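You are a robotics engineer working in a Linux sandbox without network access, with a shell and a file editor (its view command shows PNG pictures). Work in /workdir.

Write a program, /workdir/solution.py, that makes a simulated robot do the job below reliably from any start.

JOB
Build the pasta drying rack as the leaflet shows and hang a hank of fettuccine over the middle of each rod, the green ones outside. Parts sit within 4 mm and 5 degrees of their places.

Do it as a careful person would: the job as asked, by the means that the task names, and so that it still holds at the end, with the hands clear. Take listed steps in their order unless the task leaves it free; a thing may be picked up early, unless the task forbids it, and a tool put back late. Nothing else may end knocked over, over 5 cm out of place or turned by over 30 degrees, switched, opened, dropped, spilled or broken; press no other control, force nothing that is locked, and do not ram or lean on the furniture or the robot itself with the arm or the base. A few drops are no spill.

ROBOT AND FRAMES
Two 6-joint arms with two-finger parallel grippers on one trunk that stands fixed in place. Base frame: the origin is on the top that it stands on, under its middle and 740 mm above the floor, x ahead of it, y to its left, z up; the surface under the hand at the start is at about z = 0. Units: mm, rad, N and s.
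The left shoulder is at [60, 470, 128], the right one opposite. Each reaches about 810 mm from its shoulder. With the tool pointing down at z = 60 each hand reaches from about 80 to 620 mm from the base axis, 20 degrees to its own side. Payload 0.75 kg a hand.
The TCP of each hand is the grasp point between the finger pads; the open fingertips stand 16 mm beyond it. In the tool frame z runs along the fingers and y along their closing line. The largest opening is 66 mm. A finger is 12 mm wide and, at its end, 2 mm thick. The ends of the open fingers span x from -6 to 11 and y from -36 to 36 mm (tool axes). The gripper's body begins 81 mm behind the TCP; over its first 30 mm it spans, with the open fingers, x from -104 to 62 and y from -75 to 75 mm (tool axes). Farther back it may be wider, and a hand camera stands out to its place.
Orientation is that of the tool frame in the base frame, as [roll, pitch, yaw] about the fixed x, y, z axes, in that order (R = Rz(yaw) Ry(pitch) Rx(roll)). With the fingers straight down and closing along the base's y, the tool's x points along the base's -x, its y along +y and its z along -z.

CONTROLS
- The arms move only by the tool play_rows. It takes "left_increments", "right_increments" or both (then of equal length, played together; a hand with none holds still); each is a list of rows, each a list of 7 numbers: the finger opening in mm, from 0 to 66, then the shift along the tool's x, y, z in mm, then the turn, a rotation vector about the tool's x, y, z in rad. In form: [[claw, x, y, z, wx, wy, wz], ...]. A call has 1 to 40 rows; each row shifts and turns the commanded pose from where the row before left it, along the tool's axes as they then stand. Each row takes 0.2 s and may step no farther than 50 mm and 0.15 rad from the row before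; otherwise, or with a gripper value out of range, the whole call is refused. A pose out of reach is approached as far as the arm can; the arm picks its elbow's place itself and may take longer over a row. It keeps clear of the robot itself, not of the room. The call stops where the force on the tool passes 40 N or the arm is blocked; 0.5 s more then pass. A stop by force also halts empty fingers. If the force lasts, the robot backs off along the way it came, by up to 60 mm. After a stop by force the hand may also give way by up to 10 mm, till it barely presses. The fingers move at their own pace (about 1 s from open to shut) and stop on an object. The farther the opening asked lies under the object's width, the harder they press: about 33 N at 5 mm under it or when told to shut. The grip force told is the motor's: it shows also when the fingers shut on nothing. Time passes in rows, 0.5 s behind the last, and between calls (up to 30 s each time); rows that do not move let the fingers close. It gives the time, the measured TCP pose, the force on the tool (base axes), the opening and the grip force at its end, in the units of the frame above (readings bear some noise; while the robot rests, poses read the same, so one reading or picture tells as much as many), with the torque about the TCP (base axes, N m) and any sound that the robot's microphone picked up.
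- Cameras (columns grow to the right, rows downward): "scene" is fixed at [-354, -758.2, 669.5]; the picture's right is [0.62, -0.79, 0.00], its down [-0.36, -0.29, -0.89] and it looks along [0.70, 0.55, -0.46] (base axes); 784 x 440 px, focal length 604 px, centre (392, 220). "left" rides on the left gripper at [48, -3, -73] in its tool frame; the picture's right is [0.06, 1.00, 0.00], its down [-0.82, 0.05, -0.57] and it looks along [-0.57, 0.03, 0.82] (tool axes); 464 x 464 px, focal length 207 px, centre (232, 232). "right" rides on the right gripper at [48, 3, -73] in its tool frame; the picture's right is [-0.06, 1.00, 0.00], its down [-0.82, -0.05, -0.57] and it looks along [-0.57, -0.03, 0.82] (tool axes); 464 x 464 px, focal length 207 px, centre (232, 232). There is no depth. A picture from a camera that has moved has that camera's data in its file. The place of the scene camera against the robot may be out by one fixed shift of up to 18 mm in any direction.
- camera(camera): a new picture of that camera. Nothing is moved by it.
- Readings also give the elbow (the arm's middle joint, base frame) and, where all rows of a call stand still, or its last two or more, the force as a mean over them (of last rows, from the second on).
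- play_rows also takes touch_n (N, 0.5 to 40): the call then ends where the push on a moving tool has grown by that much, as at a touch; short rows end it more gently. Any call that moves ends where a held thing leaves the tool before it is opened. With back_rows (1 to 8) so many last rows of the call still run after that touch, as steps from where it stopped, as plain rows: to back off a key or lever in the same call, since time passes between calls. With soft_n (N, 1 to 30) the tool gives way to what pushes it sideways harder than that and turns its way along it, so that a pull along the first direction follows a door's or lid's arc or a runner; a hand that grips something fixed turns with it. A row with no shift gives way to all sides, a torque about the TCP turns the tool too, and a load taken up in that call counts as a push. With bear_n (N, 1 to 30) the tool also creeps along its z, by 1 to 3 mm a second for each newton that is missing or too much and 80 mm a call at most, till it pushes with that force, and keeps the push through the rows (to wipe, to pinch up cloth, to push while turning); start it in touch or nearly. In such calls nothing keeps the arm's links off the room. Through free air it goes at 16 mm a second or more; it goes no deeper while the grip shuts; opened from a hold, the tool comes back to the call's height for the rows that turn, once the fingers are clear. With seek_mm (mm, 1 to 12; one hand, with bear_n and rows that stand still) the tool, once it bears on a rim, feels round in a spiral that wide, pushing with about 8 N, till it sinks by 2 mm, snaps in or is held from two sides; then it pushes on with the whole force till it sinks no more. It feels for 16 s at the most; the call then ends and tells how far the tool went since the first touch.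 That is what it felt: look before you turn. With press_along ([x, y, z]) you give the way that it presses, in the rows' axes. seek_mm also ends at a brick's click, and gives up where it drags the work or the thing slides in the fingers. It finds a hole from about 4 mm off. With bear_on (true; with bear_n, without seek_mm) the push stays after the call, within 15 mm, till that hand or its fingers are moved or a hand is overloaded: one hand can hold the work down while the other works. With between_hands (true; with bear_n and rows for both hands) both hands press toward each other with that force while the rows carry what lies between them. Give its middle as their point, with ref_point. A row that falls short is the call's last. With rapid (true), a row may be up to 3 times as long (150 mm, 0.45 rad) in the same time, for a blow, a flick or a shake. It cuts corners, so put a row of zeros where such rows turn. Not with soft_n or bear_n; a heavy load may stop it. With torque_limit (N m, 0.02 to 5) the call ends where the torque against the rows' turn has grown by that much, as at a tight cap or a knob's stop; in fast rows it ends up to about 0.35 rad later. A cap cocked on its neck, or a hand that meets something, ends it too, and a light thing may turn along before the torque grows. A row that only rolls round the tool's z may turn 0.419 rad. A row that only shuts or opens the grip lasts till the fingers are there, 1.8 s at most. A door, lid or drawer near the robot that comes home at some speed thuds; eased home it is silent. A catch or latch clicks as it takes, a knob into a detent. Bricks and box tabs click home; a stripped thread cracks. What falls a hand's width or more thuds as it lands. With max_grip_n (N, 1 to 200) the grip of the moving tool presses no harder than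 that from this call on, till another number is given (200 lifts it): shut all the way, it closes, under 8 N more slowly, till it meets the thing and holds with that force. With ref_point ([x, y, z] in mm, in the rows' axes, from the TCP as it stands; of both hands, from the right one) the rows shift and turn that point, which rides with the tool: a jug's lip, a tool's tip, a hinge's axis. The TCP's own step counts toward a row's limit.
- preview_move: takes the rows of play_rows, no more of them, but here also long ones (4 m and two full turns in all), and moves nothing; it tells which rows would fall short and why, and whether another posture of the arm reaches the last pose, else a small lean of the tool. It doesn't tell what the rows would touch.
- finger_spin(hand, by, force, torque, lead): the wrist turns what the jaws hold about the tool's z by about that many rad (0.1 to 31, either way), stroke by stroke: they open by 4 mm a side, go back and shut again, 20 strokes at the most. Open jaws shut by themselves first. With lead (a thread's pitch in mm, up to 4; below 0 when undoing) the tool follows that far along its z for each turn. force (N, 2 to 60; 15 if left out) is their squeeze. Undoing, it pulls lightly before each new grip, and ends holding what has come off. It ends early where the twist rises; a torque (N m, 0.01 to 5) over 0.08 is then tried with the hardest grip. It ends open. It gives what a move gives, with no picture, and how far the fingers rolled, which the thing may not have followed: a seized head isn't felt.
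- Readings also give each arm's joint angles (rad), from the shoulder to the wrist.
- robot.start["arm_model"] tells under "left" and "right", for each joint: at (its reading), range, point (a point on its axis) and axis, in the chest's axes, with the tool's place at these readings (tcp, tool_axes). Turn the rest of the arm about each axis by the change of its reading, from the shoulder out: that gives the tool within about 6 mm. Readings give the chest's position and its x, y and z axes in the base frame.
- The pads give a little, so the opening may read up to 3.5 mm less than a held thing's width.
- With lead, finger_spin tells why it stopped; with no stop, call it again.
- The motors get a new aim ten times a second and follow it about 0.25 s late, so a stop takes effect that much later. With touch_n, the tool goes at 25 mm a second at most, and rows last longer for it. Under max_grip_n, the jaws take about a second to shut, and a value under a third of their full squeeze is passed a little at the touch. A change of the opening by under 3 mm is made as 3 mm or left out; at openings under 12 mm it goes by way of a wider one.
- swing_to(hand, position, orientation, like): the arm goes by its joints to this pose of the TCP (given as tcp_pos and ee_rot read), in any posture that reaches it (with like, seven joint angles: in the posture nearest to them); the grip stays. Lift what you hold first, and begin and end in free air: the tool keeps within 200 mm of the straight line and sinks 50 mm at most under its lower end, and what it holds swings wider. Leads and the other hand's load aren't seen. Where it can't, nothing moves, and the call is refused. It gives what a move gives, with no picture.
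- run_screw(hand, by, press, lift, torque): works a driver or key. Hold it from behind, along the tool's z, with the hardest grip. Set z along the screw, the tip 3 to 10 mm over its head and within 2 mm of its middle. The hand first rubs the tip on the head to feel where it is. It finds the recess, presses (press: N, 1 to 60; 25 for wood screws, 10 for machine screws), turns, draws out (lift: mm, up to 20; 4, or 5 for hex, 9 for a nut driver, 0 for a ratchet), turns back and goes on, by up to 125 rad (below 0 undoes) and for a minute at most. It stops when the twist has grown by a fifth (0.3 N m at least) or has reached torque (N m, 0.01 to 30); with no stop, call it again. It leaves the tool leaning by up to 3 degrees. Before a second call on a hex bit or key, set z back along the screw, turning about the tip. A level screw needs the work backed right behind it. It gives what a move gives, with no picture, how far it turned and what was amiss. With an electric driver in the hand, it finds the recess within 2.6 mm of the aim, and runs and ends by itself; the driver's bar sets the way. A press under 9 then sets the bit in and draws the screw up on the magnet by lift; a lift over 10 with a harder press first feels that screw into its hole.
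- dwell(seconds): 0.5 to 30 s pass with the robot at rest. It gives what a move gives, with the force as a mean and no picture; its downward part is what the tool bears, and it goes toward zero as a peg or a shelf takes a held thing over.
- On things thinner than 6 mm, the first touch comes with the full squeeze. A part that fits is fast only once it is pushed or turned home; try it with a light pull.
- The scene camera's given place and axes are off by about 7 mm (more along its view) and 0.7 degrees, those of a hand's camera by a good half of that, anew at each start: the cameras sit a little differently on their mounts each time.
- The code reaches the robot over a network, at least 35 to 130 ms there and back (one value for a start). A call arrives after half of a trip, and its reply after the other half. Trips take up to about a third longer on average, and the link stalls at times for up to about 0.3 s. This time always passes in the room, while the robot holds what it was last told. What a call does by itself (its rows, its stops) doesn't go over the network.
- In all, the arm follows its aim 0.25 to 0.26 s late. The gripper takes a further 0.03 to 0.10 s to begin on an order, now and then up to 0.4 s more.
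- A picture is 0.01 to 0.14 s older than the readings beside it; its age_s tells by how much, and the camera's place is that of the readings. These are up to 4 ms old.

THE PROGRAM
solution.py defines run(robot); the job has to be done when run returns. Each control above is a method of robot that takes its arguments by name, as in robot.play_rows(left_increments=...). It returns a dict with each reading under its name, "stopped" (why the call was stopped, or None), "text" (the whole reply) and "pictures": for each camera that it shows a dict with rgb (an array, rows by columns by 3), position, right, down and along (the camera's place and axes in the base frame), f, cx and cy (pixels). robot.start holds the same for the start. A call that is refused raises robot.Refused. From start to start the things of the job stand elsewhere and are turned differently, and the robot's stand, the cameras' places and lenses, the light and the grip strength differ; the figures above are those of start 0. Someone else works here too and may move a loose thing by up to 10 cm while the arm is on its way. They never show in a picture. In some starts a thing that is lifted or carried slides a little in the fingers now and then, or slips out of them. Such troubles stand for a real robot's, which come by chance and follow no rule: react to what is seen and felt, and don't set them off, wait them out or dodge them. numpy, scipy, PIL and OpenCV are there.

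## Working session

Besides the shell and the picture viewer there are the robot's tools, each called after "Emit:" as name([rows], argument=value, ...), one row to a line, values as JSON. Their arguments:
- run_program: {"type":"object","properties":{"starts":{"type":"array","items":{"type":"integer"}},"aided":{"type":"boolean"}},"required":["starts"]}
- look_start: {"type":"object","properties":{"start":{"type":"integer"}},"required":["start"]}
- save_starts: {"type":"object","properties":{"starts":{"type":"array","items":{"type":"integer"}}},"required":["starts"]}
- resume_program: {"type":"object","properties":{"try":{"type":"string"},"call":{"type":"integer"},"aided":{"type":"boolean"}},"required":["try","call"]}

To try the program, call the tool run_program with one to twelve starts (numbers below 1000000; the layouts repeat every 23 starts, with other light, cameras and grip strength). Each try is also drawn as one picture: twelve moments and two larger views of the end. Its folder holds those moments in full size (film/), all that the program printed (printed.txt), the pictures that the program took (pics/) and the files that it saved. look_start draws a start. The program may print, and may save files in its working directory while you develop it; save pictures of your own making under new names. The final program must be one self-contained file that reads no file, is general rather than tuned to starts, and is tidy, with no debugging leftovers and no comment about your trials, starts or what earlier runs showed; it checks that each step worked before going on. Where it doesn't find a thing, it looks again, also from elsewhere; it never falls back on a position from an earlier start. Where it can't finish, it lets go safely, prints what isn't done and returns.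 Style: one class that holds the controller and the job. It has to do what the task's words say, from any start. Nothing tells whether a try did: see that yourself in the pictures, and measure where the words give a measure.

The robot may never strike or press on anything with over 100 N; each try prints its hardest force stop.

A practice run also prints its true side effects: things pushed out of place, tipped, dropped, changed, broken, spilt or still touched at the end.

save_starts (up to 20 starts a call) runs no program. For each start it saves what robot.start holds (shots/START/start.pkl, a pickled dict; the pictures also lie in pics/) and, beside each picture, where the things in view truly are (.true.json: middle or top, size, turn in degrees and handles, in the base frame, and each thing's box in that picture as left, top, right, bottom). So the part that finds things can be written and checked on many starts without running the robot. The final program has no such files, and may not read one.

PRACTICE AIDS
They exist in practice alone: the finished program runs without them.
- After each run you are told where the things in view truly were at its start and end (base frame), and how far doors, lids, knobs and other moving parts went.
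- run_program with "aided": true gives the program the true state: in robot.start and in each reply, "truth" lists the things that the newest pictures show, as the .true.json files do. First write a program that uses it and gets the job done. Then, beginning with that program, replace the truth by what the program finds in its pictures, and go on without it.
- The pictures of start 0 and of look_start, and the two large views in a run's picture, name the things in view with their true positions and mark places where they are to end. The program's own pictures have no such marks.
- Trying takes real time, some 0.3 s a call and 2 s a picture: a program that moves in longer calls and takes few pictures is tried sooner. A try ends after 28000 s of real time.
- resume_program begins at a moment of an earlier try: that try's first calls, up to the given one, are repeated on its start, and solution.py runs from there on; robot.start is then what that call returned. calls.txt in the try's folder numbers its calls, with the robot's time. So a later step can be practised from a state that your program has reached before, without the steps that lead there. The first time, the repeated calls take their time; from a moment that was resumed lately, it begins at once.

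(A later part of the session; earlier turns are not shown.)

```bash
cd /workdir && cat src/a_geom.py src/b_arm.py
```

```text
"""Builds the pasta drying rack and hangs the fettuccine on it.

The hand cameras do all the measuring: edge models of the parts are fitted to each
picture, and one Kalman filter holds the parts' poses together with the errors of the
arms and of the camera mounts. Units are mm and rad; poses are 4 x 4 matrices, and small
motions are twists (shift, turn).
"""
from itertools import islice, product
from types import SimpleNamespace as Record

import cv2
import numpy as np
from scipy.spatial.transform import Rotation

X, Y, Z = np.eye(3)
DEG = np.pi / 180
norm = np.linalg.norm


# ---------------------------------------------------------------- rigid motions

def rot_x(a):
    c, s = np.cos(a), np.sin(a)
    return np.array([[1, 0, 0], [0, c, -s], [0, s, c]])


def rot_y(a):
    c, s = np.cos(a), np.sin(a)
    return np.array([[c, 0, s], [0, 1, 0], [-s, 0, c]])


def rot_z(a):
    c, s = np.cos(a), np.sin(a)
    return np.array([[c, -s, 0], [s, c, 0], [0, 0, 1]])


def pose(R=np.eye(3), p=(0, 0, 0)):
    T = np.eye(4)
    T[:3, :3], T[:3, 3] = R, p
    return T


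def shift(p):
    return pose(p=p)


def inverse(T):
    return pose(T[:3, :3].T, -T[:3, :3].T @ T[:3, 3])


def apply(T, points):
    return points @ T[:3, :3].T + T[:3, 3]


def motion(twist):
    return pose(Rotation.from_rotvec(twist[3:]).as_matrix(), twist[:3])


def twist_between(A, B):
    D = inverse(A) @ B
    return np.r_[D[:3, 3], Rotation.from_matrix(D[:3, :3]).as_rotvec()]


def adjoint(T):
    R = T[:3, :3]
    return np.block([[R, np.cross(T[:3, 3], R.T).T], [np.zeros((3, 3)), R]])


def unit(v):
    return v / np.maximum(norm(v, axis=-1, keepdims=True), 1e-9)


def level_pose(p, along):
    """The pose at p whose x runs along the given way and whose y is level."""
    x = unit(along)
    y = unit(np.cross(Z, x))
    return pose(np.c_[x, y, np.cross(x, y)], p)


def tilt_of(T):
    return np.arccos(np.clip(T[2, 2], -1, 1))


def spread(T, level, height, tilt, yaw):
    """Covariance, in the axes of pose T, of deviations given in the base's axes."""
    R = np.kron(np.eye(2), T[:3, :3])
    return R.T @ np.diag(np.square([level, level, height, tilt * DEG, tilt * DEG, yaw * DEG])) @ R


# ---------------------------------------------------------------- part models

def box(x, y, z):
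    return np.sort(np.array([x, y, z], float), axis=1).T


def creases(boxes):
    """The edges of a union of axis-parallel boxes."""
    grid = [np.unique(boxes[:, :, a]) for a in range(3)]
    cells = np.stack(np.meshgrid(*[(g[1:] + g[:-1]) / 2 for g in grid], indexing="ij"), -1)[..., None, :]
    full = np.pad(((cells > boxes[:, 0]) & (cells < boxes[:, 1])).all(-1).any(-1), 1).astype(int)
    edges = []
    for a in range(3):
        b, c = (a + 1) % 3, (a + 2) % 3
        f = full.transpose(a, b, c)
        crease = (f[:, 1:, 1:] + f[:, 1:, :-1] + f[:, :-1, 1:] + f[:, :-1, :-1]) % 2
        change = np.diff(crease, axis=0)
        for j, k in zip(*np.nonzero(crease.any(0))):
            for ends in zip(np.flatnonzero(change[:, j, k] > 0), np.flatnonzero(change[:, j, k] < 0)):
                edge = np.zeros((2, 3))
                edge[:, a], edge[:, b], edge[:, c] = grid[a][list(ends)], grid[b][j], grid[c][k]
                edges.append(edge)
    return np.array(edges)


def prism(profile, x0, x1, caps=(-X, X), smooth=True):
    """Edges of a (y, z) profile drawn out along x, as (ends, face normals, smooth)."""
    step = np.diff(profile, axis=0)
    normals = unit(np.c_[np.zeros(len(step)), step[:, 1], -step[:, 0]])
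    edges = []
    for i, normal in enumerate(normals):
        if i or np.allclose(profile[0], profile[-1]):
            edges.append(([[x0, *profile[i]], [x1, *profile[i]]], [normals[i - 1], normal], smooth))
        for x, face in zip((x0, x1), caps):
            edges.append(([[x, *profile[i]], [x, *profile[i + 1]]], [normal, face], False))
    return edges


def circle(radius, start=0.0, end=360.0, sides=16):
    angles = np.linspace(start, end, sides + 1) * DEG
    return radius * np.c_[np.cos(angles), np.sin(angles)]


def model(boxes, edges=None, convex=True):
    """A shape: boxes that fill it, and the edges that a camera may see of it."""
    boxes = np.array(boxes)
    if edges is None:
        edges, convex = [(edge, [Z, -Z], False) for edge in creases(boxes)], False
    ends, normals, smooth = (np.array(column) for column in zip(*edges))
    return Record(boxes=boxes, ends=ends.astype(float), normals=normals, smooth=smooth, convex=convex,
                  radius=norm(np.abs(boxes).max((0, 1))), girth=np.median(np.ptp(boxes, axis=(0, 1))))


POST_X = 95.0
NOTCH_Y = (-80.0, -30.0, 30.0, 80.0)
HANK_ARCH = 46.0


def base_model(hole=11.3):
    z, y = (-12, 12), (-hole, hole)
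    boxes = [box((-POST_X + hole, POST_X - hole), (-75, 75), z), box((-125, 125), (-75, 75), (-12, -8))]
    for s in (1, -1):
        boxes += [box((-125, 125), (s * hole, s * 75), z), box((s * (POST_X + hole), s * 125), (-75, 75), z)]
    return model(boxes)


def square(half, z):
    """The rim of a square hole in a level face."""
    return [([(out + along) * half + Z * z, (out - along) * half + Z * z], [Z * np.sign(z)] * 2, False)
            for out, along in ((X, Y), (-X, Y), (Y, X), (-Y, X))]


def post_model(tenon=6.9, shoulder=69.0, half=10.95):
    return model([box((-half, half), (-half, half), (-97, shoulder)), box((-tenon, tenon), (-tenon, tenon), (60, 97))])


def bar_model(hole=7.35, notch=6.35, depth=11.9, lip=2.1, flare=2.0, inner=30.1, outer=80.3, side=11.9, low=-12.6, end=98.0):
    floor, top = 13 - depth, []
    boxes = [box((-side, side), (s * hole, s * end), (low, floor)) for s in (1, -1)]
    boxes += [box((s * hole, s * side), (-hole, hole), (low, 13)) for s in (1, -1)]
    for y in (outer, inner, -inner, -outer):
        wall = np.array([(notch + flare, 13), (notch, 13 - lip), (notch, floor)])
        top += [*(wall + [y, 0]), *(wall[::-1] * [-1, 1] + [y, 0])]
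    for s in (1, -1):
        for inset, z in ((notch, 13 - lip), (notch + flare, 13)):
            spans = (hole, inner - inset), (inner + inset, outer - inset), (outer + inset, end)
            boxes += [box((-side, side), (s * y0, s * y1), (floor, z)) for y0, y1 in spans]
    profile = np.array([(end, low), (end, 13), *top, (-end, 13), (-end, low), (end, low)])
    edges = prism(profile, -side, side, smooth=False) + square(hole, 13) + square(hole, low)
    return model(boxes, edges, convex=False)


def rod_model(shaft=6.0, neck=111.0, knob=9.0, end=118.8):
    edges = prism(circle(shaft, sides=32), -neck, neck, caps=())
    boxes = [box((-neck, neck), (-6, 6), (-6, 6))]
    for s in (1, -1):
        edges += prism(circle(knob, sides=12), s * neck, s * end, caps=(0 * X, s * X))
        boxes.append(box((s * neck, s * 121), (-9, 9), (-9, 9)))
    return model(boxes, edges)


def hank_model(bend=9.1, half=24.7):
    leg = np.array([(13.0, -49), (9.6, 17)])
    profile = np.vstack([leg, circle(bend, 4, 176, 6) + [0, 55 - bend], leg[::-1] * [-1, 1]])
    boxes = [box((-25, 25), (-w, w), z) for w, z in ((10, (10, 55)), (12, (-25, 10)), (14, (-55, -25)))]
    return model(boxes, prism(profile, -half, half))


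def tray_model(length, width, top, fittings, rim=9.0, foot=2.5, corner=16.0):
    """A tray is fitted by its outline alone: the rim's far sides and the foot's near ones."""
    x, y = length / 2, width / 2
    edges = []
    for out, along, reach, span in ((X, Y, x, y), (-X, Y, x, y), (Y, X, y, x), (-Y, X, y, x)):
        side = np.outer((-1, 1), along * (span - corner))
        face = unit(out * rim - Z * foot)
        edges.append((side + out * reach + Z * (rim - top / 2), [face, Z], True))
        edges.append((side + out * (reach - foot) - Z * top / 2, [face, -Z], True))
    boxes = [box((-x, x), (-y, y), (0, 4))] + fittings
    for s in (1, -1):
        boxes += [box((s * (x - 6), s * x), (-y, y), (0, rim)), box((-x, x), (s * (y - 6), s * y), (0, rim))]
    return model(np.array(boxes) - Z * top / 2, edges)


ROD_TRAY_FITTINGS = ([box((x - 5, x + 5), (-115, 54), (4, 16)) for x in (-95, 95)]
                     + [box((x - 17, x + 17), (75, 109), (4, 22)) for x in (-20, 75)])
PASTA_TRAY_FITTINGS = [box((42, 78), (y - 9, y + 9), (4, 24)) for y in (-90, -30, 30, 90)]
MODELS = {"base": base_model(), "post": post_model(), "bar": bar_model(), "rod": rod_model(),
          "yellow hank": hank_model(), "green hank": hank_model(),
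          "rod tray": tray_model(270, 250, 22, ROD_TRAY_FITTINGS),
          "pasta tray": tray_model(250, 250, 24, PASTA_TRAY_FITTINGS),
          "leaflet": model([box((-210, 210), (-0.5, 0.5), (-153, 153))])}
MODEL_ERRORS = {"yellow hank": (0.5, 0.006), "green hank": (0.5, 0.006), "rod tray": (1.5, 0.012),
                "pasta tray": (1.5, 0.012), "leaflet": (4.0, 0.03)}

# The places that a tray's fittings have for the parts, in the tray's axes.
KITS = {"rod tray": [("rod", (0, y, 11)) for y in (-95, -52, -9, 34)] + [("post", (x, 92, 90)) for x in (-20, 75)],
        "pasta tray": [("bar", (x, 0, 5)) for x in (-88, -28)] + [("green hank", (60, y, 47)) for y in (-90, 30)]
                      + [("yellow hank", (60, y, 47)) for y in (-30, 90)]}


def fence(x, y, height):
    """A solid that keeps the arms out of a part of the room."""
    return np.array([box(x, y, (-100, height))]), np.eye(4)


WALLS = [fence((700, 900), (-900, 900), 900), fence((-900, 900), (635, 900), 900)]


def hidden(boxes, eye, points):
    """Which of the points one of the boxes hides from the eye."""
    ray = points - eye
    ray = np.where(np.abs(ray) < 1e-9, 1e-9, ray)[:, None]
    t0, t1 = (boxes[:, 0] + 0.05 - eye) / ray, (boxes[:, 1] - 0.05 - eye) / ray
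    enter, leave = np.minimum(t0, t1).max(-1), np.maximum(t0, t1).min(-1)
    return ((enter < leave) & (leave > 0) & (enter < 1)).any(1)


def distance(boxes, points):
    """Signed distance of each point from the nearest of the boxes."""
    d = np.maximum(boxes[:, 0] - points[:, None], points[:, None] - boxes[:, 1])
    return (norm(np.maximum(d, 0), axis=-1) + np.minimum(d.max(-1), 0)).min(1)


# ---------------------------------------------------------------- the arms

UPPER_ARM = np.array([59.55, 0, 300])
FOREARM, HAND = 300.0, 199.72
JOINT_AXES = (Z, Y, Y, Z, Y, Z)
JOINT_TURNS = (rot_z, rot_y, rot_y, rot_z, rot_y, rot_z)
JOINT_LOW = np.array([-1.29, -1.5, 0.45, -2.9, 0.3, -2.9])
JOINT_HIGH = np.array([1.29, 1.17, 2.85, 2.9, 2.0, 2.9])


def chain(shoulder, q):
    """The tool's pose, the joints' axes and places, and the links' orientations."""
    R, p = np.eye(3), shoulder
    axes, places, links = [], [], []
    for turn, axis, angle, link in zip(JOINT_TURNS, JOINT_AXES, q, (0 * Z, UPPER_ARM, 0 * Z, FOREARM * Z, 0 * Z, HAND * Z)):
        axes.append(R @ axis)
        places.append(p)
        R = R @ turn(angle)
        p = p + R @ link
        links.append(R)
    return pose(R, p), np.array(axes), np.array(places), links


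def forward(shoulder, q):
    return chain(shoulder, q)[0]


def joint_twists(shoulder, q):
    _, axes, places, _ = chain(shoulder, q)
    return np.vstack([np.cross(places, axes).T, axes.T])


def tool_twists(shoulder, q):
    return adjoint(inverse(forward(shoulder, q))) @ joint_twists(shoulder, q)


def gravity_torques(shoulder, q):
    """Roughly the torque (N m) that the arm's own weight puts on each joint."""
    T, axes, places, _ = chain(shoulder, q)
    weights = ((2, 8.0, (places[1] + places[2]) / 2), (4, 9.0, (places[2] + places[4]) / 2),
               (6, 8.0, (places[4] + T[:3, 3]) / 2))
    return sum((np.arange(6) < joints) * -force * np.cross(axes, at - places)[:, 2]
               for joints, force, at in weights) / 1000


def solve(shoulder, T, overrun=0.0):
    """Joint angles (elbow up, wrist bent down) for a tool pose, or None if out of reach.
    A joint that would pass its end by less than `overrun` stays at that end."""
    wrist = T[:3, 3] - HAND * T[:3, 2] - shoulder
    upper, lean = norm(UPPER_ARM), np.arctan2(UPPER_ARM[0], UPPER_ARM[2])
    cosine = (wrist @ wrist - upper ** 2 - FOREARM ** 2) / (2 * upper * FOREARM)
    if abs(cosine) > 1:
        return None
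    bend, waist = np.arccos(cosine), np.arctan2(wrist[1], wrist[0])
    lift = (np.arctan2(norm(wrist[:2]), wrist[2]) - lean
            - np.arctan2(FOREARM * np.sin(bend), upper + FOREARM * cosine))
    W = (rot_z(waist) @ rot_y(lift + bend + lean)).T @ T[:3, :3]
    q = np.array([waist, lift, bend + lean, np.arctan2(W[1, 2], W[0, 2]),
                  np.arccos(np.clip(W[2, 2], -1, 1)), np.arctan2(W[2, 1], -W[2, 0])])
    within = np.clip(q, JOINT_LOW, JOINT_HIGH)
    return within if np.abs(q - within).max() <= overrun else None


def strain(q):
    """Zero in an easy posture; grows near full stretch, a straight wrist and the joints' ends."""
    room = np.minimum(q - JOINT_LOW, JOINT_HIGH - q) / [0.1, 0.2, 0.45, 0.5, 0.55, 0.4]
    return np.square(np.maximum(1 - room, 0)).sum()


def beads(a, b, radius, end_radius=None):
    """Balls (x, y, z, radius) strung from a to b."""
    a, b = np.r_[a, radius], np.r_[b, end_radius or radius]
    return np.linspace(a, b, int(norm(b[:3] - a[:3]) / (0.55 * (a[3] + b[3]))) + 2)


def finger_balls():
    rows = []
    for z, x0, x1, gap, radius in ((14.7, -3.5, 5, 0, 1.3), (11, -4, 5, 0.4, 1.8), (6, -5, 5, 0.9, 2.7),
                                   (0, -6, 5, 1.5, 3.8), (-8, -7.5, 6, 2.3, 5.4), (-18, -9, 7.5, 3.3, 7.4),
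                                   (-31, -11, 11, 4.6, 10), (-47, -15, 17, 6, 12), (-66, -10, 11, 7, 12)):
        rows.append(beads((x0, gap + radius, z), (x1, gap + radius, z), radius))
    return np.vstack(rows)


FINGER_BALLS = finger_balls()
BODY_BALLS = np.vstack([beads((x, -63, -90), (x, 63, -90), 13) for x in (-5, 8)]
                       + [beads((25, 0, -86), (51, 0, -83), 8, 13)]
                       + [beads((-40, y, -122), (-86, y, -120), 21) for y in (-8, 8)]
                       + [beads((0, y, -125), (0, y, -200), 30) for y in (-8, 8)])
TRUNK_BALLS = beads((0, 0, 10), (-25, 0, 170), 62, 45)


def gripper_balls(opening):
    finger = FINGER_BALLS + [0, opening / 2, 0, 0]
    return np.vstack([finger, finger * [1, -1, 1, 1], BODY_BALLS])


def moved(T, balls):
    return np.c_[apply(T, balls[:, :3]), balls[:, 3]]


def link_balls(shoulder, q):
    _, _, places, links = chain(shoulder, q)
    knee = shoulder + links[1][:, 2] * UPPER_ARM[2]
    return np.vstack([beads(shoulder, knee, 38), beads(knee, places[2], 48), beads(places[2], places[4], 40)])


def foot_balls(shoulder):
    plate = [[*(shoulder[:2] + at), 0, 25] for at in circle(85.0, sides=20)]
    return np.vstack([beads(shoulder * [1, 1, 0.2], shoulder, 68, 60), plate])


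def part_balls(shape):
    """Small balls along the edges of a shape's boxes, for the clearance of a carried part."""
    corners = [np.meshgrid(*[np.linspace(lo + 1, hi - 1, int((hi - lo) / 11) + 2) for lo, hi in b.T]) for b in shape.boxes]
    points = np.vstack([np.stack(c, -1).reshape(-1, 3) for c in corners])
    points = points[np.unique(np.rint(points / 7), axis=0, return_index=True)[1]]
    return np.c_[points, np.ones(len(points))]


def gap_between(balls, others):
    d = np.square(balls[:, :3]).sum(1)[:, None] + np.square(others[:, :3]).sum(1) - 2 * balls[:, :3] @ others[:, :3].T
    return (np.sqrt(np.maximum(d, 0)) - balls[:, 3:] - others[:, 3]).min()


def gap_to_solids(balls, solids, far=60.0):
    """The least gap between the balls and the (boxes, pose) solids, up to `far`."""
    gap = far
    for boxes, T in solids:
        local = (balls[:, :3] - T[:3, 3]) @ T[:3, :3]
        outside = np.maximum(boxes[:, 0].min(0) - local, local - boxes[:, 1].max(0)).max(1) - balls[:, 3]
        near = outside < gap
        if near.any():
            gap = min(gap, (distance(boxes, local[near]) - balls[near, 3]).min())
    return gap


# ---------------------------------------------------------------- grasps

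def grasp(point, turn, lean, flip, width, spare, cost, depth=8.0, roll=0.0, drop=0.0):
    """A grasp in the part's axes. The tool comes from above, turned about the part's z and
    leaning about its closing line; `point` lies `depth` beyond the TCP, between the fingertips."""
    R = rot_x(roll * DEG) @ rot_z(turn * DEG) @ rot_y((180 - lean) * DEG) @ rot_z(flip * np.pi)
    return Record(tool=pose(R, point) @ shift(-depth * Z), width=width, opening=min(width + spare, 66.0),
                  depth=depth, cost=cost, drop=drop, least=1.0)


def list_grasps(kind):
    ways = [(lean, flip) for lean in (0, 15, 30, 45, 60, 75, 90) for flip in (0, 1)]
    found = []
    if kind == "post":
        for lean, flip in ways:
            for z in {0: (55,), 15: (55,), 30: (45, 30), 45: (30, 5), 60: (20, -15), 75: (10, -20), 90: (10, -20)}[lean]:
                found += [grasp(z * Z, turn, lean, flip, 22, 20, abs(lean - 45) / 60 + 0.3 * flip + z / 100, 7)
                          for turn in (0, 90, 180, 270)]
            found += [grasp(10 * Z, turn, lean, flip, 22, 14, 2.5 + 0.3 * flip, 11) for turn in (0, 90, 180, 270) if lean > 30]
    elif kind == "bar":
        for lean, flip in ways[:10]:
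            found += [grasp(3 * Z, turn, lean, flip, 24, 16, lean / 60 + 0.3 * flip) for turn in (90, 270)]
            found += [grasp(10 * Z, turn, lean, flip, 47, 7, 0.8 + lean / 60 + 0.3 * flip, 10) for turn in (0, 180)]
    elif kind == "rod":
        for lean, flip in ways[:10]:
            found += [grasp(0 * Z, turn, lean, flip, 12, 16, (lean + abs(roll)) / 60 + 0.3 * flip, 6, roll)
                      for turn in (0, 180) for roll in (-30, -15, 0, 15, 30)]
            found += [grasp(x * X, turn, lean, flip, 12, 16, 12 + lean / 60 + 0.3 * flip, 6) for turn in (0, 180) for x in (-54, 54)]
            found += [grasp(0 * Z, turn, lean, flip, 12, 12, 2.5 + lean / 60 + 0.3 * flip, 11) for turn in (0, 180)]
    else:
        for lean, flip in ways:
            found += [grasp(z * Z, turn, lean, flip, 22, 14, abs(lean - 15) / 90 + 0.3 * flip + (z - 30) / 15)
                      for turn in (0, 180) for z in (30, 40)]
            found += [grasp(51 * Z, turn, lean, flip, 50, 16, 5 + lean / 90 + 0.3 * flip, 10, drop=9.5)
                      for turn in (90, 270)]
    return found


def twins(kind):
    """The turns that map a part onto itself."""
    turns = [rot_z(a * DEG) for a in range(0, 360, {"post": 90, "pasta tray": 90, "leaflet": 360}.get(kind, 180))]
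    if kind == "rod":
        turns = [R @ rot_x(a * DEG) for R in turns for a in range(-60, 61, 15)]
    return [pose(R) for R in turns]


def turn_between(kind, A, B):
    """The angle between two poses of a part; a rod's roll does not count."""
    return np.arccos(min(abs(A[:3, 0] @ B[:3, 0]), 1)) if kind == "rod" else norm(twist_between(A, B)[3:])


def is_clear(kind, grip):
    """Whether the open hand can reach that grasp without touching the part itself."""
    return all(gap_to_solids(moved(grip.tool @ shift(-back * Z), gripper_balls(grip.opening)),
                             [(MODELS[kind].boxes, np.eye(4))]) > 1 for back in (0, 20))


GRASPS = {kind: [grip for grip in list_grasps(kind) if is_clear(kind, grip)]
          for kind in ("post", "bar", "rod", "yellow hank", "green hank")}
BACK_OFF, LIFT = 50.0, 40.0


def fitting(tips, pivot, depth, rise, play, end, slack, grip=200, swings=((0, 0),)):
    """How a part goes into its seat. It is clear of it at height `rise`; its `tips` enter at `depth`, if
    within `play` of the opening; it is let go at height `end`, and may then shift and turn about its `pivot`
    by `slack` (mm and degrees). A hank may come in swung about its rod, by so many degrees at first and at last."""
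    return Record(tips=np.array(tips, float), pivot=pivot * Z, depth=depth, rise=rise, play=play, end=end,
                  slack=np.diag(np.square(np.multiply(slack, [1, 1, 1, DEG, DEG, DEG]))), grip=grip, swings=np.array(swings) * DEG)


HANK_SWINGS = [(0, 0)] + [(s * first, s * last) for s in (1, -1) for first, last in ((18, 0), (35, 0), (35, 10))]
HANK_FIT = fitting([-55 * Z], HANK_ARCH, 108, 120, 3.0, 1.5, (2.2, 2.0, 1.0, 1.5, 0.6, 1.5), 5, HANK_SWINGS)
FITS = {"post": fitting([-97 * Z], -97, 20, 48, 0.5, -2.5, (0.3, 0.3, 0.3, 1.0, 0.8, 1)),
        "bar": fitting([-13 * Z], -13, 28, 52, 0.8, -2.5, (2.0, 2.6, 0.6, 1.5, 1.2, 1.8)),
        "rod": fitting([95 * X, -95 * X], 0, 12, 36, 1.6, 0, (2.0, 2.4, 1.5, 1, 1, 1)),
        "yellow hank": HANK_FIT, "green hank": HANK_FIT}


def over(kind, seated, height, swing):
    """A part's pose on its way in, at that height over its seated pose."""
    angle = np.interp(height, (5, FITS[kind].rise), swing[::-1])
    return seated @ pose(rot_x(angle), HANK_ARCH * Z) @ shift((height - HANK_ARCH) * Z)
```

```bash
cd /workdir && cat src/c_vision.py src/c_xsearch.py
```

```text
# ---------------------------------------------------------------- pictures

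FINGER_EDGES = np.array([[[-5.6, 0.6, 12], [-26.0, 6.3, -46]],
                         [[6.4, 2.4, 14], [14.1, 20.4, -26]],
                         [[5.0, 0.15, 16], [-2.0, 0.15, 16]]])
FINGER_HULLS = (np.array([[6.4, 0, 16], [-4.5, 0, 16], [6.4, 2.6, 16], [17, 28, -44], [26, 6, -44],
                          [-29, 6.8, -54], [-29, 29, -54], [26, 7, -60]]),
                np.array([[x, y, z] for x, z in ((25, -41), (30, -49), (22, -66), (-24, -58), (-20, -80))
                          for y in (8.5, 29)]))


def camera_pose(picture):
    axes = Rotation.from_matrix(np.array([picture["right"], picture["down"], picture["along"]]).T)
    return pose(axes.as_matrix(), picture["position"])


def project(view, points):
    return points[..., :2] / np.maximum(points[..., 2:], 5) * view.f + view.centre


def make_view(picture):
    """A picture with what the edge search needs: edge strength by direction, at two scales."""
    image = cv2.GaussianBlur(picture["rgb"].astype(np.float32), (0, 0), 0.6)
    maps = []
    for blur, smear in ((0.9, 0.8), (1.2, 2.2)):
        level = np.log(cv2.GaussianBlur(image, (0, 0), blur) + 30)
        gx, gy = cv2.Sobel(level, -1, 1, 0, scale=1 / 8), cv2.Sobel(level, -1, 0, 1, scale=1 / 8)
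        xx, xy, yy = (gx * gx).sum(2), (gx * gy).sum(2), (gy * gy).sum(2)
        layers = []
        for c, s in circle(1.0, 0, 180, 12)[:-1]:
            across = np.sqrt(np.maximum(c * c * xx + 2 * c * s * xy + s * s * yy, 0)).astype(np.float32)
            keen = (across ** 2 / (xx + yy + 1e-6)) ** 4
            layers.append(cv2.GaussianBlur(keen * across / (across + 0.025), (0, 0), smear))
        layers = np.array(layers)
        maps.append(layers - 0.5 * np.array([cv2.GaussianBlur(m, (0, 0), 4 * smear) for m in layers]))
    height, width = image.shape[:2]
    return Record(image=image, maps=maps, f=picture["f"], size=np.array([width, height]),
                  centre=np.array([picture["cx"], picture["cy"]]) - 0.5,
                  depth=np.full((height, width), np.inf, np.float32), fits=[])


def lookup(view, layer, pixels, *index):
    u = np.clip(np.rint(pixels), 0, view.size - 1).astype(int)
    return layer[(*index, u[..., 1], u[..., 0])]


def in_view(view, points):
    """Which points (camera axes) lie in the picture and are not behind the robot."""
    pixels = project(view, points)
    inside = (points[..., 2] > 25) & (pixels > 4).all(-1) & (pixels < view.size - 5).all(-1)
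    return inside & (points[..., 2] < lookup(view, view.depth, pixels))


def edge_samples(view, shape, M, others=(), spacing=6.0):
    """Points on the visible edges of a shape at pose M in the camera, and their directions."""
    eye = inverse(M)[:3, 3]
    facing = (shape.normals * (eye - shape.ends[:, :1])).sum(-1) > 0
    ends = shape.ends[np.where(shape.smooth, facing[:, 0] != facing[:, 1], facing.any(1))]
    seen = apply(M, ends)
    z = np.maximum(seen[..., 2], 25)
    length = norm(np.diff(seen[..., :2] / z[..., None], axis=1)[:, 0], axis=1) * view.f
    count = np.where(length > 2.5, np.clip(length / spacing, 1, 60), 0).astype(int)
    edge = np.repeat(np.arange(len(ends)), count)
    t = (np.arange(len(edge)) - np.repeat(np.cumsum(count) - count, count) + 0.5) / count[edge]
    t = t * z[edge, 0] / (t * z[edge, 0] + (1 - t) * z[edge, 1])
    along = ends[edge, 1] - ends[edge, 0]
    points = ends[edge, 0] + along * t[:, None]
    keep = in_view(view, apply(M, points))
    for boxes, pose_in_camera in list(others) + ([] if shape.convex else [(shape.boxes, M)]):
        back = inverse(pose_in_camera)
        keep[keep] = ~hidden(boxes, back[:3, 3], apply(back @ M, points[keep]))
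    return points[keep], unit(along[keep]), edge[keep]


def pixel_frames(view, M, points, along):
    """Pixels of edge points, the edges' normals there, and how the pixels follow a twist."""
    seen = apply(M, points)
    pixels = project(view, seen)
    tangent = unit(project(view, apply(M, points + 0.3 * along)) - pixels)
    slope = np.concatenate([np.tile(np.eye(2), (len(seen), 1, 1)), -(seen[:, :2] / seen[:, 2:])[..., None]], 2)
    slope = slope * (view.f / seen[:, 2])[:, None, None] @ M[:3, :3]
    jacobian = np.concatenate([slope, np.cross(points[:, None], slope)], 2)
    return pixels, np.c_[-tangent[:, 1], tangent[:, 0]], jacobian


def direction_bins(normals):
    return np.rint(np.arctan2(normals[..., 1], normals[..., 0]) / np.pi * 12).astype(int) % 12


def edge_peaks(view, pixels, normals, reach=4):
    """Offsets along the normals at which the colour changes fastest, and how clearly (0 to 1)."""
    offsets = np.arange(-reach - 1, reach + 1.1, 0.5)
    profile = 0
    for aside in range(-2, 3):
        at = (pixels + aside * normals[:, ::-1] * [1, -1])[:, None] + normals[:, None] * offsets[:, None]
        at = at.astype(np.float32)
        profile = profile + cv2.remap(view.image, at[..., 0], at[..., 1], cv2.INTER_LINEAR,
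                                      borderMode=cv2.BORDER_REPLICATE) / 5
    slope = norm(profile[:, 2:] - profile[:, :-2], axis=2)
    before, top, after = slope[:, :-2], slope[:, 1:-1], slope[:, 2:]
    clear = np.clip((top - 2.5) / 7, 0, 1) * (top > before) * (top >= after)
    clear *= np.minimum(1, 4 * top / (top.max(1, keepdims=True) + 1e-6))
    fine = 0.25 * (before - after) / np.minimum(before - 2 * top + after, -1e-6)
    return offsets[2:-2] + np.clip(fine, -0.25, 0.25), clear


def rough_fit(view, shape, M, covariance, others):
    """The twist, among those that the covariance allows, that lays the most edges on edges."""
    values, vectors = np.linalg.eigh(covariance)
    root = vectors * np.sqrt(np.maximum(values, 0))
    points, along, edge = edge_samples(view, shape, M, others, 9.0)
    if len(points) < 6:
        return np.zeros(6)
    pixels, normals, jacobian = pixel_frames(view, M, points, along)
    jacobian = jacobian @ root
    doubt = np.sqrt(np.square(np.einsum("ni,nij->nj", normals, jacobian)).sum(1).mean())
    if doubt < 0.8:
        return np.zeros(6)
    bins = direction_bins(normals)
    weight = np.bincount(edge)[edge] ** -0.3
    weight /= weight.sum()
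    random = np.random.default_rng(0)
    tries = np.vstack([np.zeros(6), random.normal(size=(int(np.clip(500 * doubt, 500, 5000)), 6)) * 1.2])
    for stage in range(7):
        layer = view.maps[int(doubt * 0.6 ** stage > 2)]
        score = lookup(view, layer, pixels + np.einsum("nij,kj->kni", jacobian, tries), bins) @ weight
        best = tries[np.argsort(0.004 * np.square(tries).sum(1) - score)[:20]]
        tries = np.vstack([best, np.repeat(best, 25, 0) + random.normal(size=(500, 6)) * 0.45 * 0.65 ** stage])
    return root @ best[0]


def fit_edges(view, shape, M, covariance, others=()):
    """Fits a shape to a picture, starting from pose M (camera axes) with that covariance.

    Gives the picture's evidence about the pose in information form, how surprising the fitted pose
    is (its squared Mahalanobis distance), and the share of the visible edges that the picture bears out.
    """
    twist = rough_fit(view, shape, M, covariance, others)
    for widths in ((2.0, 1.5), (1.2, 0.9), (0.8, 0.7, 0.7)):
        now = M @ motion(twist)
        points, along, edge = edge_samples(view, shape, now, others)
        if len(points) < 6:
            return None
        pixels, normals, jacobian = pixel_frames(view, now, points, along)
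        rows = np.einsum("ni,nij->nj", normals, jacobian)
        offsets, clear = edge_peaks(view, pixels, normals)
        offsets = offsets + (rows @ twist)[:, None]
        count = np.bincount(edge)[edge]
        for width in widths:
            likely = clear * np.exp(-0.5 * np.square((offsets - (rows @ twist)[:, None]) / width))
            total = likely.sum(1) + 1e-9
            weighted = rows.T * (total / (total + 0.25) / (0.1 + 0.03 * count))
            information, evidence = weighted @ rows, weighted @ ((likely * offsets).sum(1) / total)
            pull = np.linalg.solve(np.eye(6) + information @ covariance, evidence)
            twist = covariance @ pull
    agree = np.minimum(1, 1.5 * likely.max(1))
    return Record(information=information, evidence=evidence, surprise=twist @ pull, count=len(points),
                  quality=np.average(agree, weights=count ** -0.3), points=points, agree=agree,
                  edges=(np.bincount(edge) >= 4).sum())


# ---------------------------------------------------------------- searching

# Each colour as a line in the plane of (log red/green, log green/blue), along which light moves it.
TINTS = {"wood": [(0.07, 0.36), (0.33, 0.53), (0.55, 1.0)], "red": [(0.24, 0.17), (0.56, 0.55)],
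         "yellow": [(0.02, 0.45), (0.18, 0.68), (0.42, 1.15)], "leaf": [(-0.15, 0.65), (0.02, 0.92)],
         "green": [(-0.2, 0.45), (-0.04, 0.15)], "blue": [(-0.3, -0.27), (-0.03, -0.04)],
         "white": [(0.02, 0.04), (0.12, 0.22)]}


def outline(tint, half, rests, flips=(np.eye(3),), middle=0.0):
    """What the search knows of a thing: its colour, the cuboid round it, the (turn, height) in
    which it can rest, and the turns that map the cuboid, but not the thing, onto itself."""
    half = np.array(half, float)
    points, along, faces = [], [], []
    for a, b, c in ((0, 1, 2), (1, 2, 0), (2, 0, 1)):
        count = int(np.clip(half[a] / 12, 1, 7))
        for t in (np.arange(count) + 0.5) / count * 2 - 1:
            for u, v in ((1, 1), (1, -1), (-1, 1), (-1, -1)):
                axis = np.eye(3)
                points.append((t * axis[a] + u * axis[b] + v * axis[c]) * half)
                along.append(axis[a])
                faces.append([u * axis[b], v * axis[c]])
    inner = np.stack(np.meshgrid(*[np.linspace(-0.8, 0.8, int(np.clip(h / 20, 2, 5))) * h if h > 20 else [0]
                                   for h in half]), -1).reshape(-1, 3)
    return Record(tint=tint, half=half, rests=rests, flips=flips, points=np.array(points) + middle * Z,
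                  along=np.array(along), faces=np.array(faces), inner=inner + middle * Z)


SURE = 0.97
LEVEL = np.eye(3)
HANK_RESTS = [(LEVEL, 55), (rot_x(np.pi / 2), 12), (rot_y(np.pi / 2), 25)]
OUTLINES = {
    "base": outline("pale", (125, 75, 12), [(LEVEL, 12)]),
    "rod tray": outline("green", (134, 124, 4.5), [(LEVEL, 11)], middle=-6.5),
    "pasta tray": outline("blue", (124, 124, 4.5), [(LEVEL, 12)], middle=-7.5),
    "leaflet": outline("white", (210, 0.5, 153), [(rot_x(-30 * DEG), 133)]),
    "post": outline("wood", (11, 11, 95), [(LEVEL, 97), (rot_x(np.pi / 2), 11)], (LEVEL, rot_x(np.pi))),
    "bar": outline("red", (12, 98, 13), [(LEVEL, 13)], [rot_y(a * np.pi / 2) for a in range(4)]),
    "rod": outline("pale", (121, 5, 5), [(LEVEL, 9)]),
    "yellow hank": outline("yellow", (25, 10, 53), HANK_RESTS, (LEVEL, rot_x(np.pi))),
    "green hank": outline("leaf", (25, 10, 53), HANK_RESTS, (LEVEL, rot_x(np.pi)))}


def tint_map(view, tint):
    """How well each pixel has the tint; "pale" is wood that is brighter than the table."""
    grid = np.stack(np.meshgrid(*[np.arange(-0.6, 1.6, 0.02)] * 2, indexing="ij"), -1)
    near = {name: np.exp(-norm(grid[:, :, None] - np.vstack([np.linspace(a, b, 12) for a, b in zip(line, line[1:])]),
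                               axis=-1).min(-1) / 0.025) for name, line in TINTS.items()}
    table = near["wood" if tint == "pale" else tint] / (sum(near.values()) + np.exp(-8))
    level = np.log(cv2.GaussianBlur(view.image, (0, 0), 0.8) + 8)
    cell = np.clip(np.rint((0.6 - np.diff(level, axis=2)) / 0.02), 0, len(grid) - 1).astype(int)
    found = table[cell[..., 0], cell[..., 1]] * (view.depth > 0)
    if tint in ("pale", "white"):
        light = level[..., 1]
        found *= np.clip((light - np.median(light[view.depth > 0]) - 0.05) / (0.5 if tint == "pale" else 0.2), 0, 1)
    return found.astype(np.float32)


def unexplained(view, solids):
    """Zero on the narrow boxes of the (boxes, pose) solids, and along the edges of the broad ones."""
    mask = np.ones(view.depth.shape, np.float32)
    for boxes, T in solids:
        for lo, hi in boxes:
            corners = apply(inverse(view.eye.pose) @ T, np.stack(np.meshgrid(*zip(lo, hi)), -1).reshape(-1, 3))
            if corners[:, 2].min() > 5:
                hull = cv2.convexHull(np.rint(project(view, corners)).astype(np.int32))
                cv2.polylines(mask, [hull], True, 0, 3)
                if np.median(hi - lo) < 55:
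                    cv2.fillConvexPoly(mask, hull, 0)
    return mask


def clues(view, kind, solids):
    """The maps by which the search scores a view: the tint, its slopes and the edges."""
    mask, tint = unexplained(view, solids), tint_map(view, OUTLINES[kind].tint)
    rim = cv2.erode(mask * (view.depth > 0), np.ones((3, 3)))
    slopes = [cv2.Sobel(tint, -1, *order, scale=2.5 / 8) * rim for order in ((1, 0), (0, 1))]
    edges = np.clip(view.maps[0] - 0.17, 0, 0.2) * 2.5 * rim
    scales = [Record(slopes=np.array([cv2.GaussianBlur(m, (0, 0), blur) * blur for m in slopes]),
                     edges=np.array([cv2.GaussianBlur(m, (0, 0), 0.8 * blur) * blur for m in edges]))
              for blur in (4.0, 1.5)]
    return Record(view=view, tint=cv2.GaussianBlur(tint * mask, (0, 0), 1.5), scales=scales, back=inverse(view.eye.pose))


def tint_score(kind, sights, poses):
    """How much of a thing's inside has its tint, for each of many poses."""
    total, count = 0, 0.35 * len(OUTLINES[kind].inner)
    for sight in sights:
        M = (sight.back @ poses).astype(np.float32)
        points = OUTLINES[kind].inner.astype(np.float32) @ M[:, :3, :3].transpose(0, 2, 1) + M[:, None, :3, 3]
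        seen = in_view(sight.view, points)
        total = total + (seen * lookup(sight.view, sight.tint, project(sight.view, points))).sum(1)
        count = count + seen.sum(1)
    return total / count


def outline_score(kind, sights, poses, scale):
    """How well a thing's outline lies on edges that have its tint inside, for each of many poses."""
    form = OUTLINES[kind]
    total, count = 0, 0.25 * len(form.points)
    for sight in sights:
        view, maps, M = sight.view, sight.scales[scale], sight.back @ poses
        R, p = M[:, :3, :3].transpose(0, 2, 1), M[:, None, :3, 3]
        eye = -(p @ M[:, :3, :3])[:, 0]
        facing = np.einsum("nfi,ki->knf", form.faces, eye) > np.einsum("nfi,ni->nf", form.faces, form.points)
        k, n = np.nonzero(facing[..., 0] != facing[..., 1])
        points, along = (form.points @ R + p)[k, n], (form.along @ R)[k, n]
        seen = in_view(view, points)
        k, points, along = k[seen], points[seen], along[seen]
        pixels = project(view, points)
        normals = unit(project(view, points + along) - pixels)[:, ::-1] * [-1, 1]
        normals *= np.sign((normals * (project(view, p[k, 0]) - pixels)).sum(1))[:, None]
        inward = (lookup(view, maps.slopes, pixels, slice(None)).T * normals).sum(1)
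        evidence = 2 * lookup(view, maps.edges, pixels, direction_bins(normals)) + inward
        total = total + np.bincount(k, evidence, len(M))
        count = count + np.bincount(k, minlength=len(M))
    return total / count + 0.4 * tint_score(kind, sights, poses)


def motions(twists):
    T = np.tile(np.eye(4), (len(twists), 1, 1))
    T[:, :3, :3], T[:, :3, 3] = Rotation.from_rotvec(twists[:, 3:]).as_matrix(), twists[:, :3]
    return T


def resting_poses(kind, rest, middle, reach, aslant, random, count=40000):
    """Random poses within `reach` of a place, lying flat or aslant on other things."""
    turn, height = rest
    slant = random.random(count) * aslant
    tilt = random.normal(size=(count, 3)) * [1, 1, 0] * (slant * 20 / OUTLINES[kind].half.max())[:, None]
    lift = 40 * slant * random.random(count) + 4 * random.random(count) * (MODELS[kind].girth < 100)
    at = np.c_[middle[:2] + random.uniform(-1, 1, (count, 2)) * reach, height + lift]
    yaw = np.outer(random.uniform(-np.pi, np.pi, count), Z)
    return motions(np.c_[at, tilt]) @ motions(np.c_[0 * at, yaw]) @ pose(turn)


def climb(kind, sights, poses, level, random):
    """Climbs from the most promising of the poses, if `level` only by sliding and turning on
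    the table; gives the best few that differ."""
    def best(scores, count):
        return np.argsort(-scores)[:count]

    half = OUTLINES[kind].half
    steps = np.r_[3 + 0.06 * half, np.minimum(6 / np.maximum(np.roll(half, 1), np.roll(half, 2)), 0.25)]
    poses = poses[best(tint_score(kind, sights, poses) + 0.2 * random.random(len(poses)), 10000)]
    scores = outline_score(kind, sights, poses, 0)
    for stage in range(14):
        poses = poses[best(scores, int(300 * 0.7 ** stage) + 25)]
        size = (len(poses), 16, 6)
        twists = random.normal(size=size) * steps * 0.85 ** stage * (random.random(size) < 0.6)
        twists[:, 0] = 0
        if level:
            up = poses[:, None, 2, :3]
            twists[..., :3] -= up * (twists[..., :3] * up).sum(-1, keepdims=True)
            twists[..., 3:] = up * (twists[..., 3:] * up).sum(-1, keepdims=True)
        tries = poses[:, None] @ motions(twists.reshape(-1, 6)).reshape(-1, 16, 4, 4)
        scores = outline_score(kind, sights, tries.reshape(-1, 4, 4), int(stage > 6)).reshape(-1, 16)
        poses, scores = tries[np.arange(len(tries)), scores.argmax(1)], scores.max(1)
    found = []
    for T in poses[best(scores, len(scores))]:
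        if all(norm(T[:3, 3] - U[:3, 3]) > 8 or abs(T[:3, half.argmax()] @ U[:3, half.argmax()]) < 0.98 for U in found):
            found.append(T)
    return found[:3]


def refine(kind, sights, T, solids):
    """Fits a thing's model to all the views at once, and tells how well they bear it out."""
    floor = np.diag(np.repeat([0.7, 0.01], 3) ** 2)
    for level in (3.0, 1.5, 0.6):
        doubt = np.diag(np.repeat([level, level / 70], 3) ** 2)
        fits = [fit for s in sights if (fit := fit_edges(s.view, MODELS[kind], s.back @ T, doubt,
                                                        [(boxes, s.back @ U) for boxes, U in solids]))]
        information, evidence = np.linalg.inv(4 * doubt), np.zeros(6)
        for fit in fits:
            damping = np.linalg.inv(np.eye(6) + fit.information @ floor)
            information, evidence = information + damping @ fit.information, evidence + damping @ fit.evidence
        T = T @ motion(np.linalg.solve(information, evidence))
    quality = sum(fit.quality * fit.count for fit in fits) / (sum(fit.count for fit in fits) + 8)
    return Record(pose=T, quality=quality, support=sum((fit.agree - 0.55).sum() for fit in fits),
                  merit=quality + 0.4 * min(outline_score(kind, sights, T[None], 1)[0], 1))


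def search(kind, views, solids, last, reach, random):
    """The best pose for a thing within `reach` of its last one, which has the benefit of the doubt."""
    form, sights = OUTLINES[kind], [clues(view, kind, solids) for view in views]

    def verify(T):
        return max((refine(kind, sights, T @ pose(R), solids) for R in form.flips),
                   key=lambda fit: fit.support * (1 + 0.2 * fit.pose[2, 2]))

    stay, starts = verify(last), []
    for rest in form.rests if reach else ():
        for aslant in (False, True) if rest[1] < 30 and kind in FITS else (False,):
            starts += climb(kind, sights, resting_poses(kind, rest, last[:3, 3], reach, aslant, random), not aslant, random)
    best = max([stay, *map(verify, starts)], key=lambda fit: fit.merit + 0.1 * (fit is stay))
    slid = best.pose @ motions(np.outer(np.arange(-90, 91, 1.5), np.eye(6)[form.half.argmax()]))
    best = max(best, verify(slid[outline_score(kind, sights, slid, 1).argmax()]), key=lambda fit: fit.merit + 0.02 * (fit is best))
    best.sure = best.merit + 0.1 * (best is stay) > SURE
    return best


def search_tray(kind, view, near, random):
    """The best pose for a tray in one view from a camera whose own pose is but roughly known,
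    turned so that its parts fit best."""
    sights = [clues(view, kind, [])]
    part_sights = {name: [clues(view, name, [])] for name in dict(KITS[kind])}
    poses = resting_poses(kind, OUTLINES[kind].rests[0], near, 220, True, random)
    starts = climb(kind, sights, shift(-10 * Z) @ poses, False, random)
    fits = [refine(kind, sights, T @ pose(rot_z(turn * np.pi / 2)), []) for T in starts[:2] for turn in range(4)]
    for fit in fits:
        fit.kind = kind
        fit.kit = np.mean([refine(name, part_sights[name], fit.pose @ shift(at), []).merit for name, at in KITS[kind]])
        fit.merit *= tilt_of(fit.pose) < 12 * DEG
    return max(fits, key=lambda fit: fit.merit + fit.kit)
```

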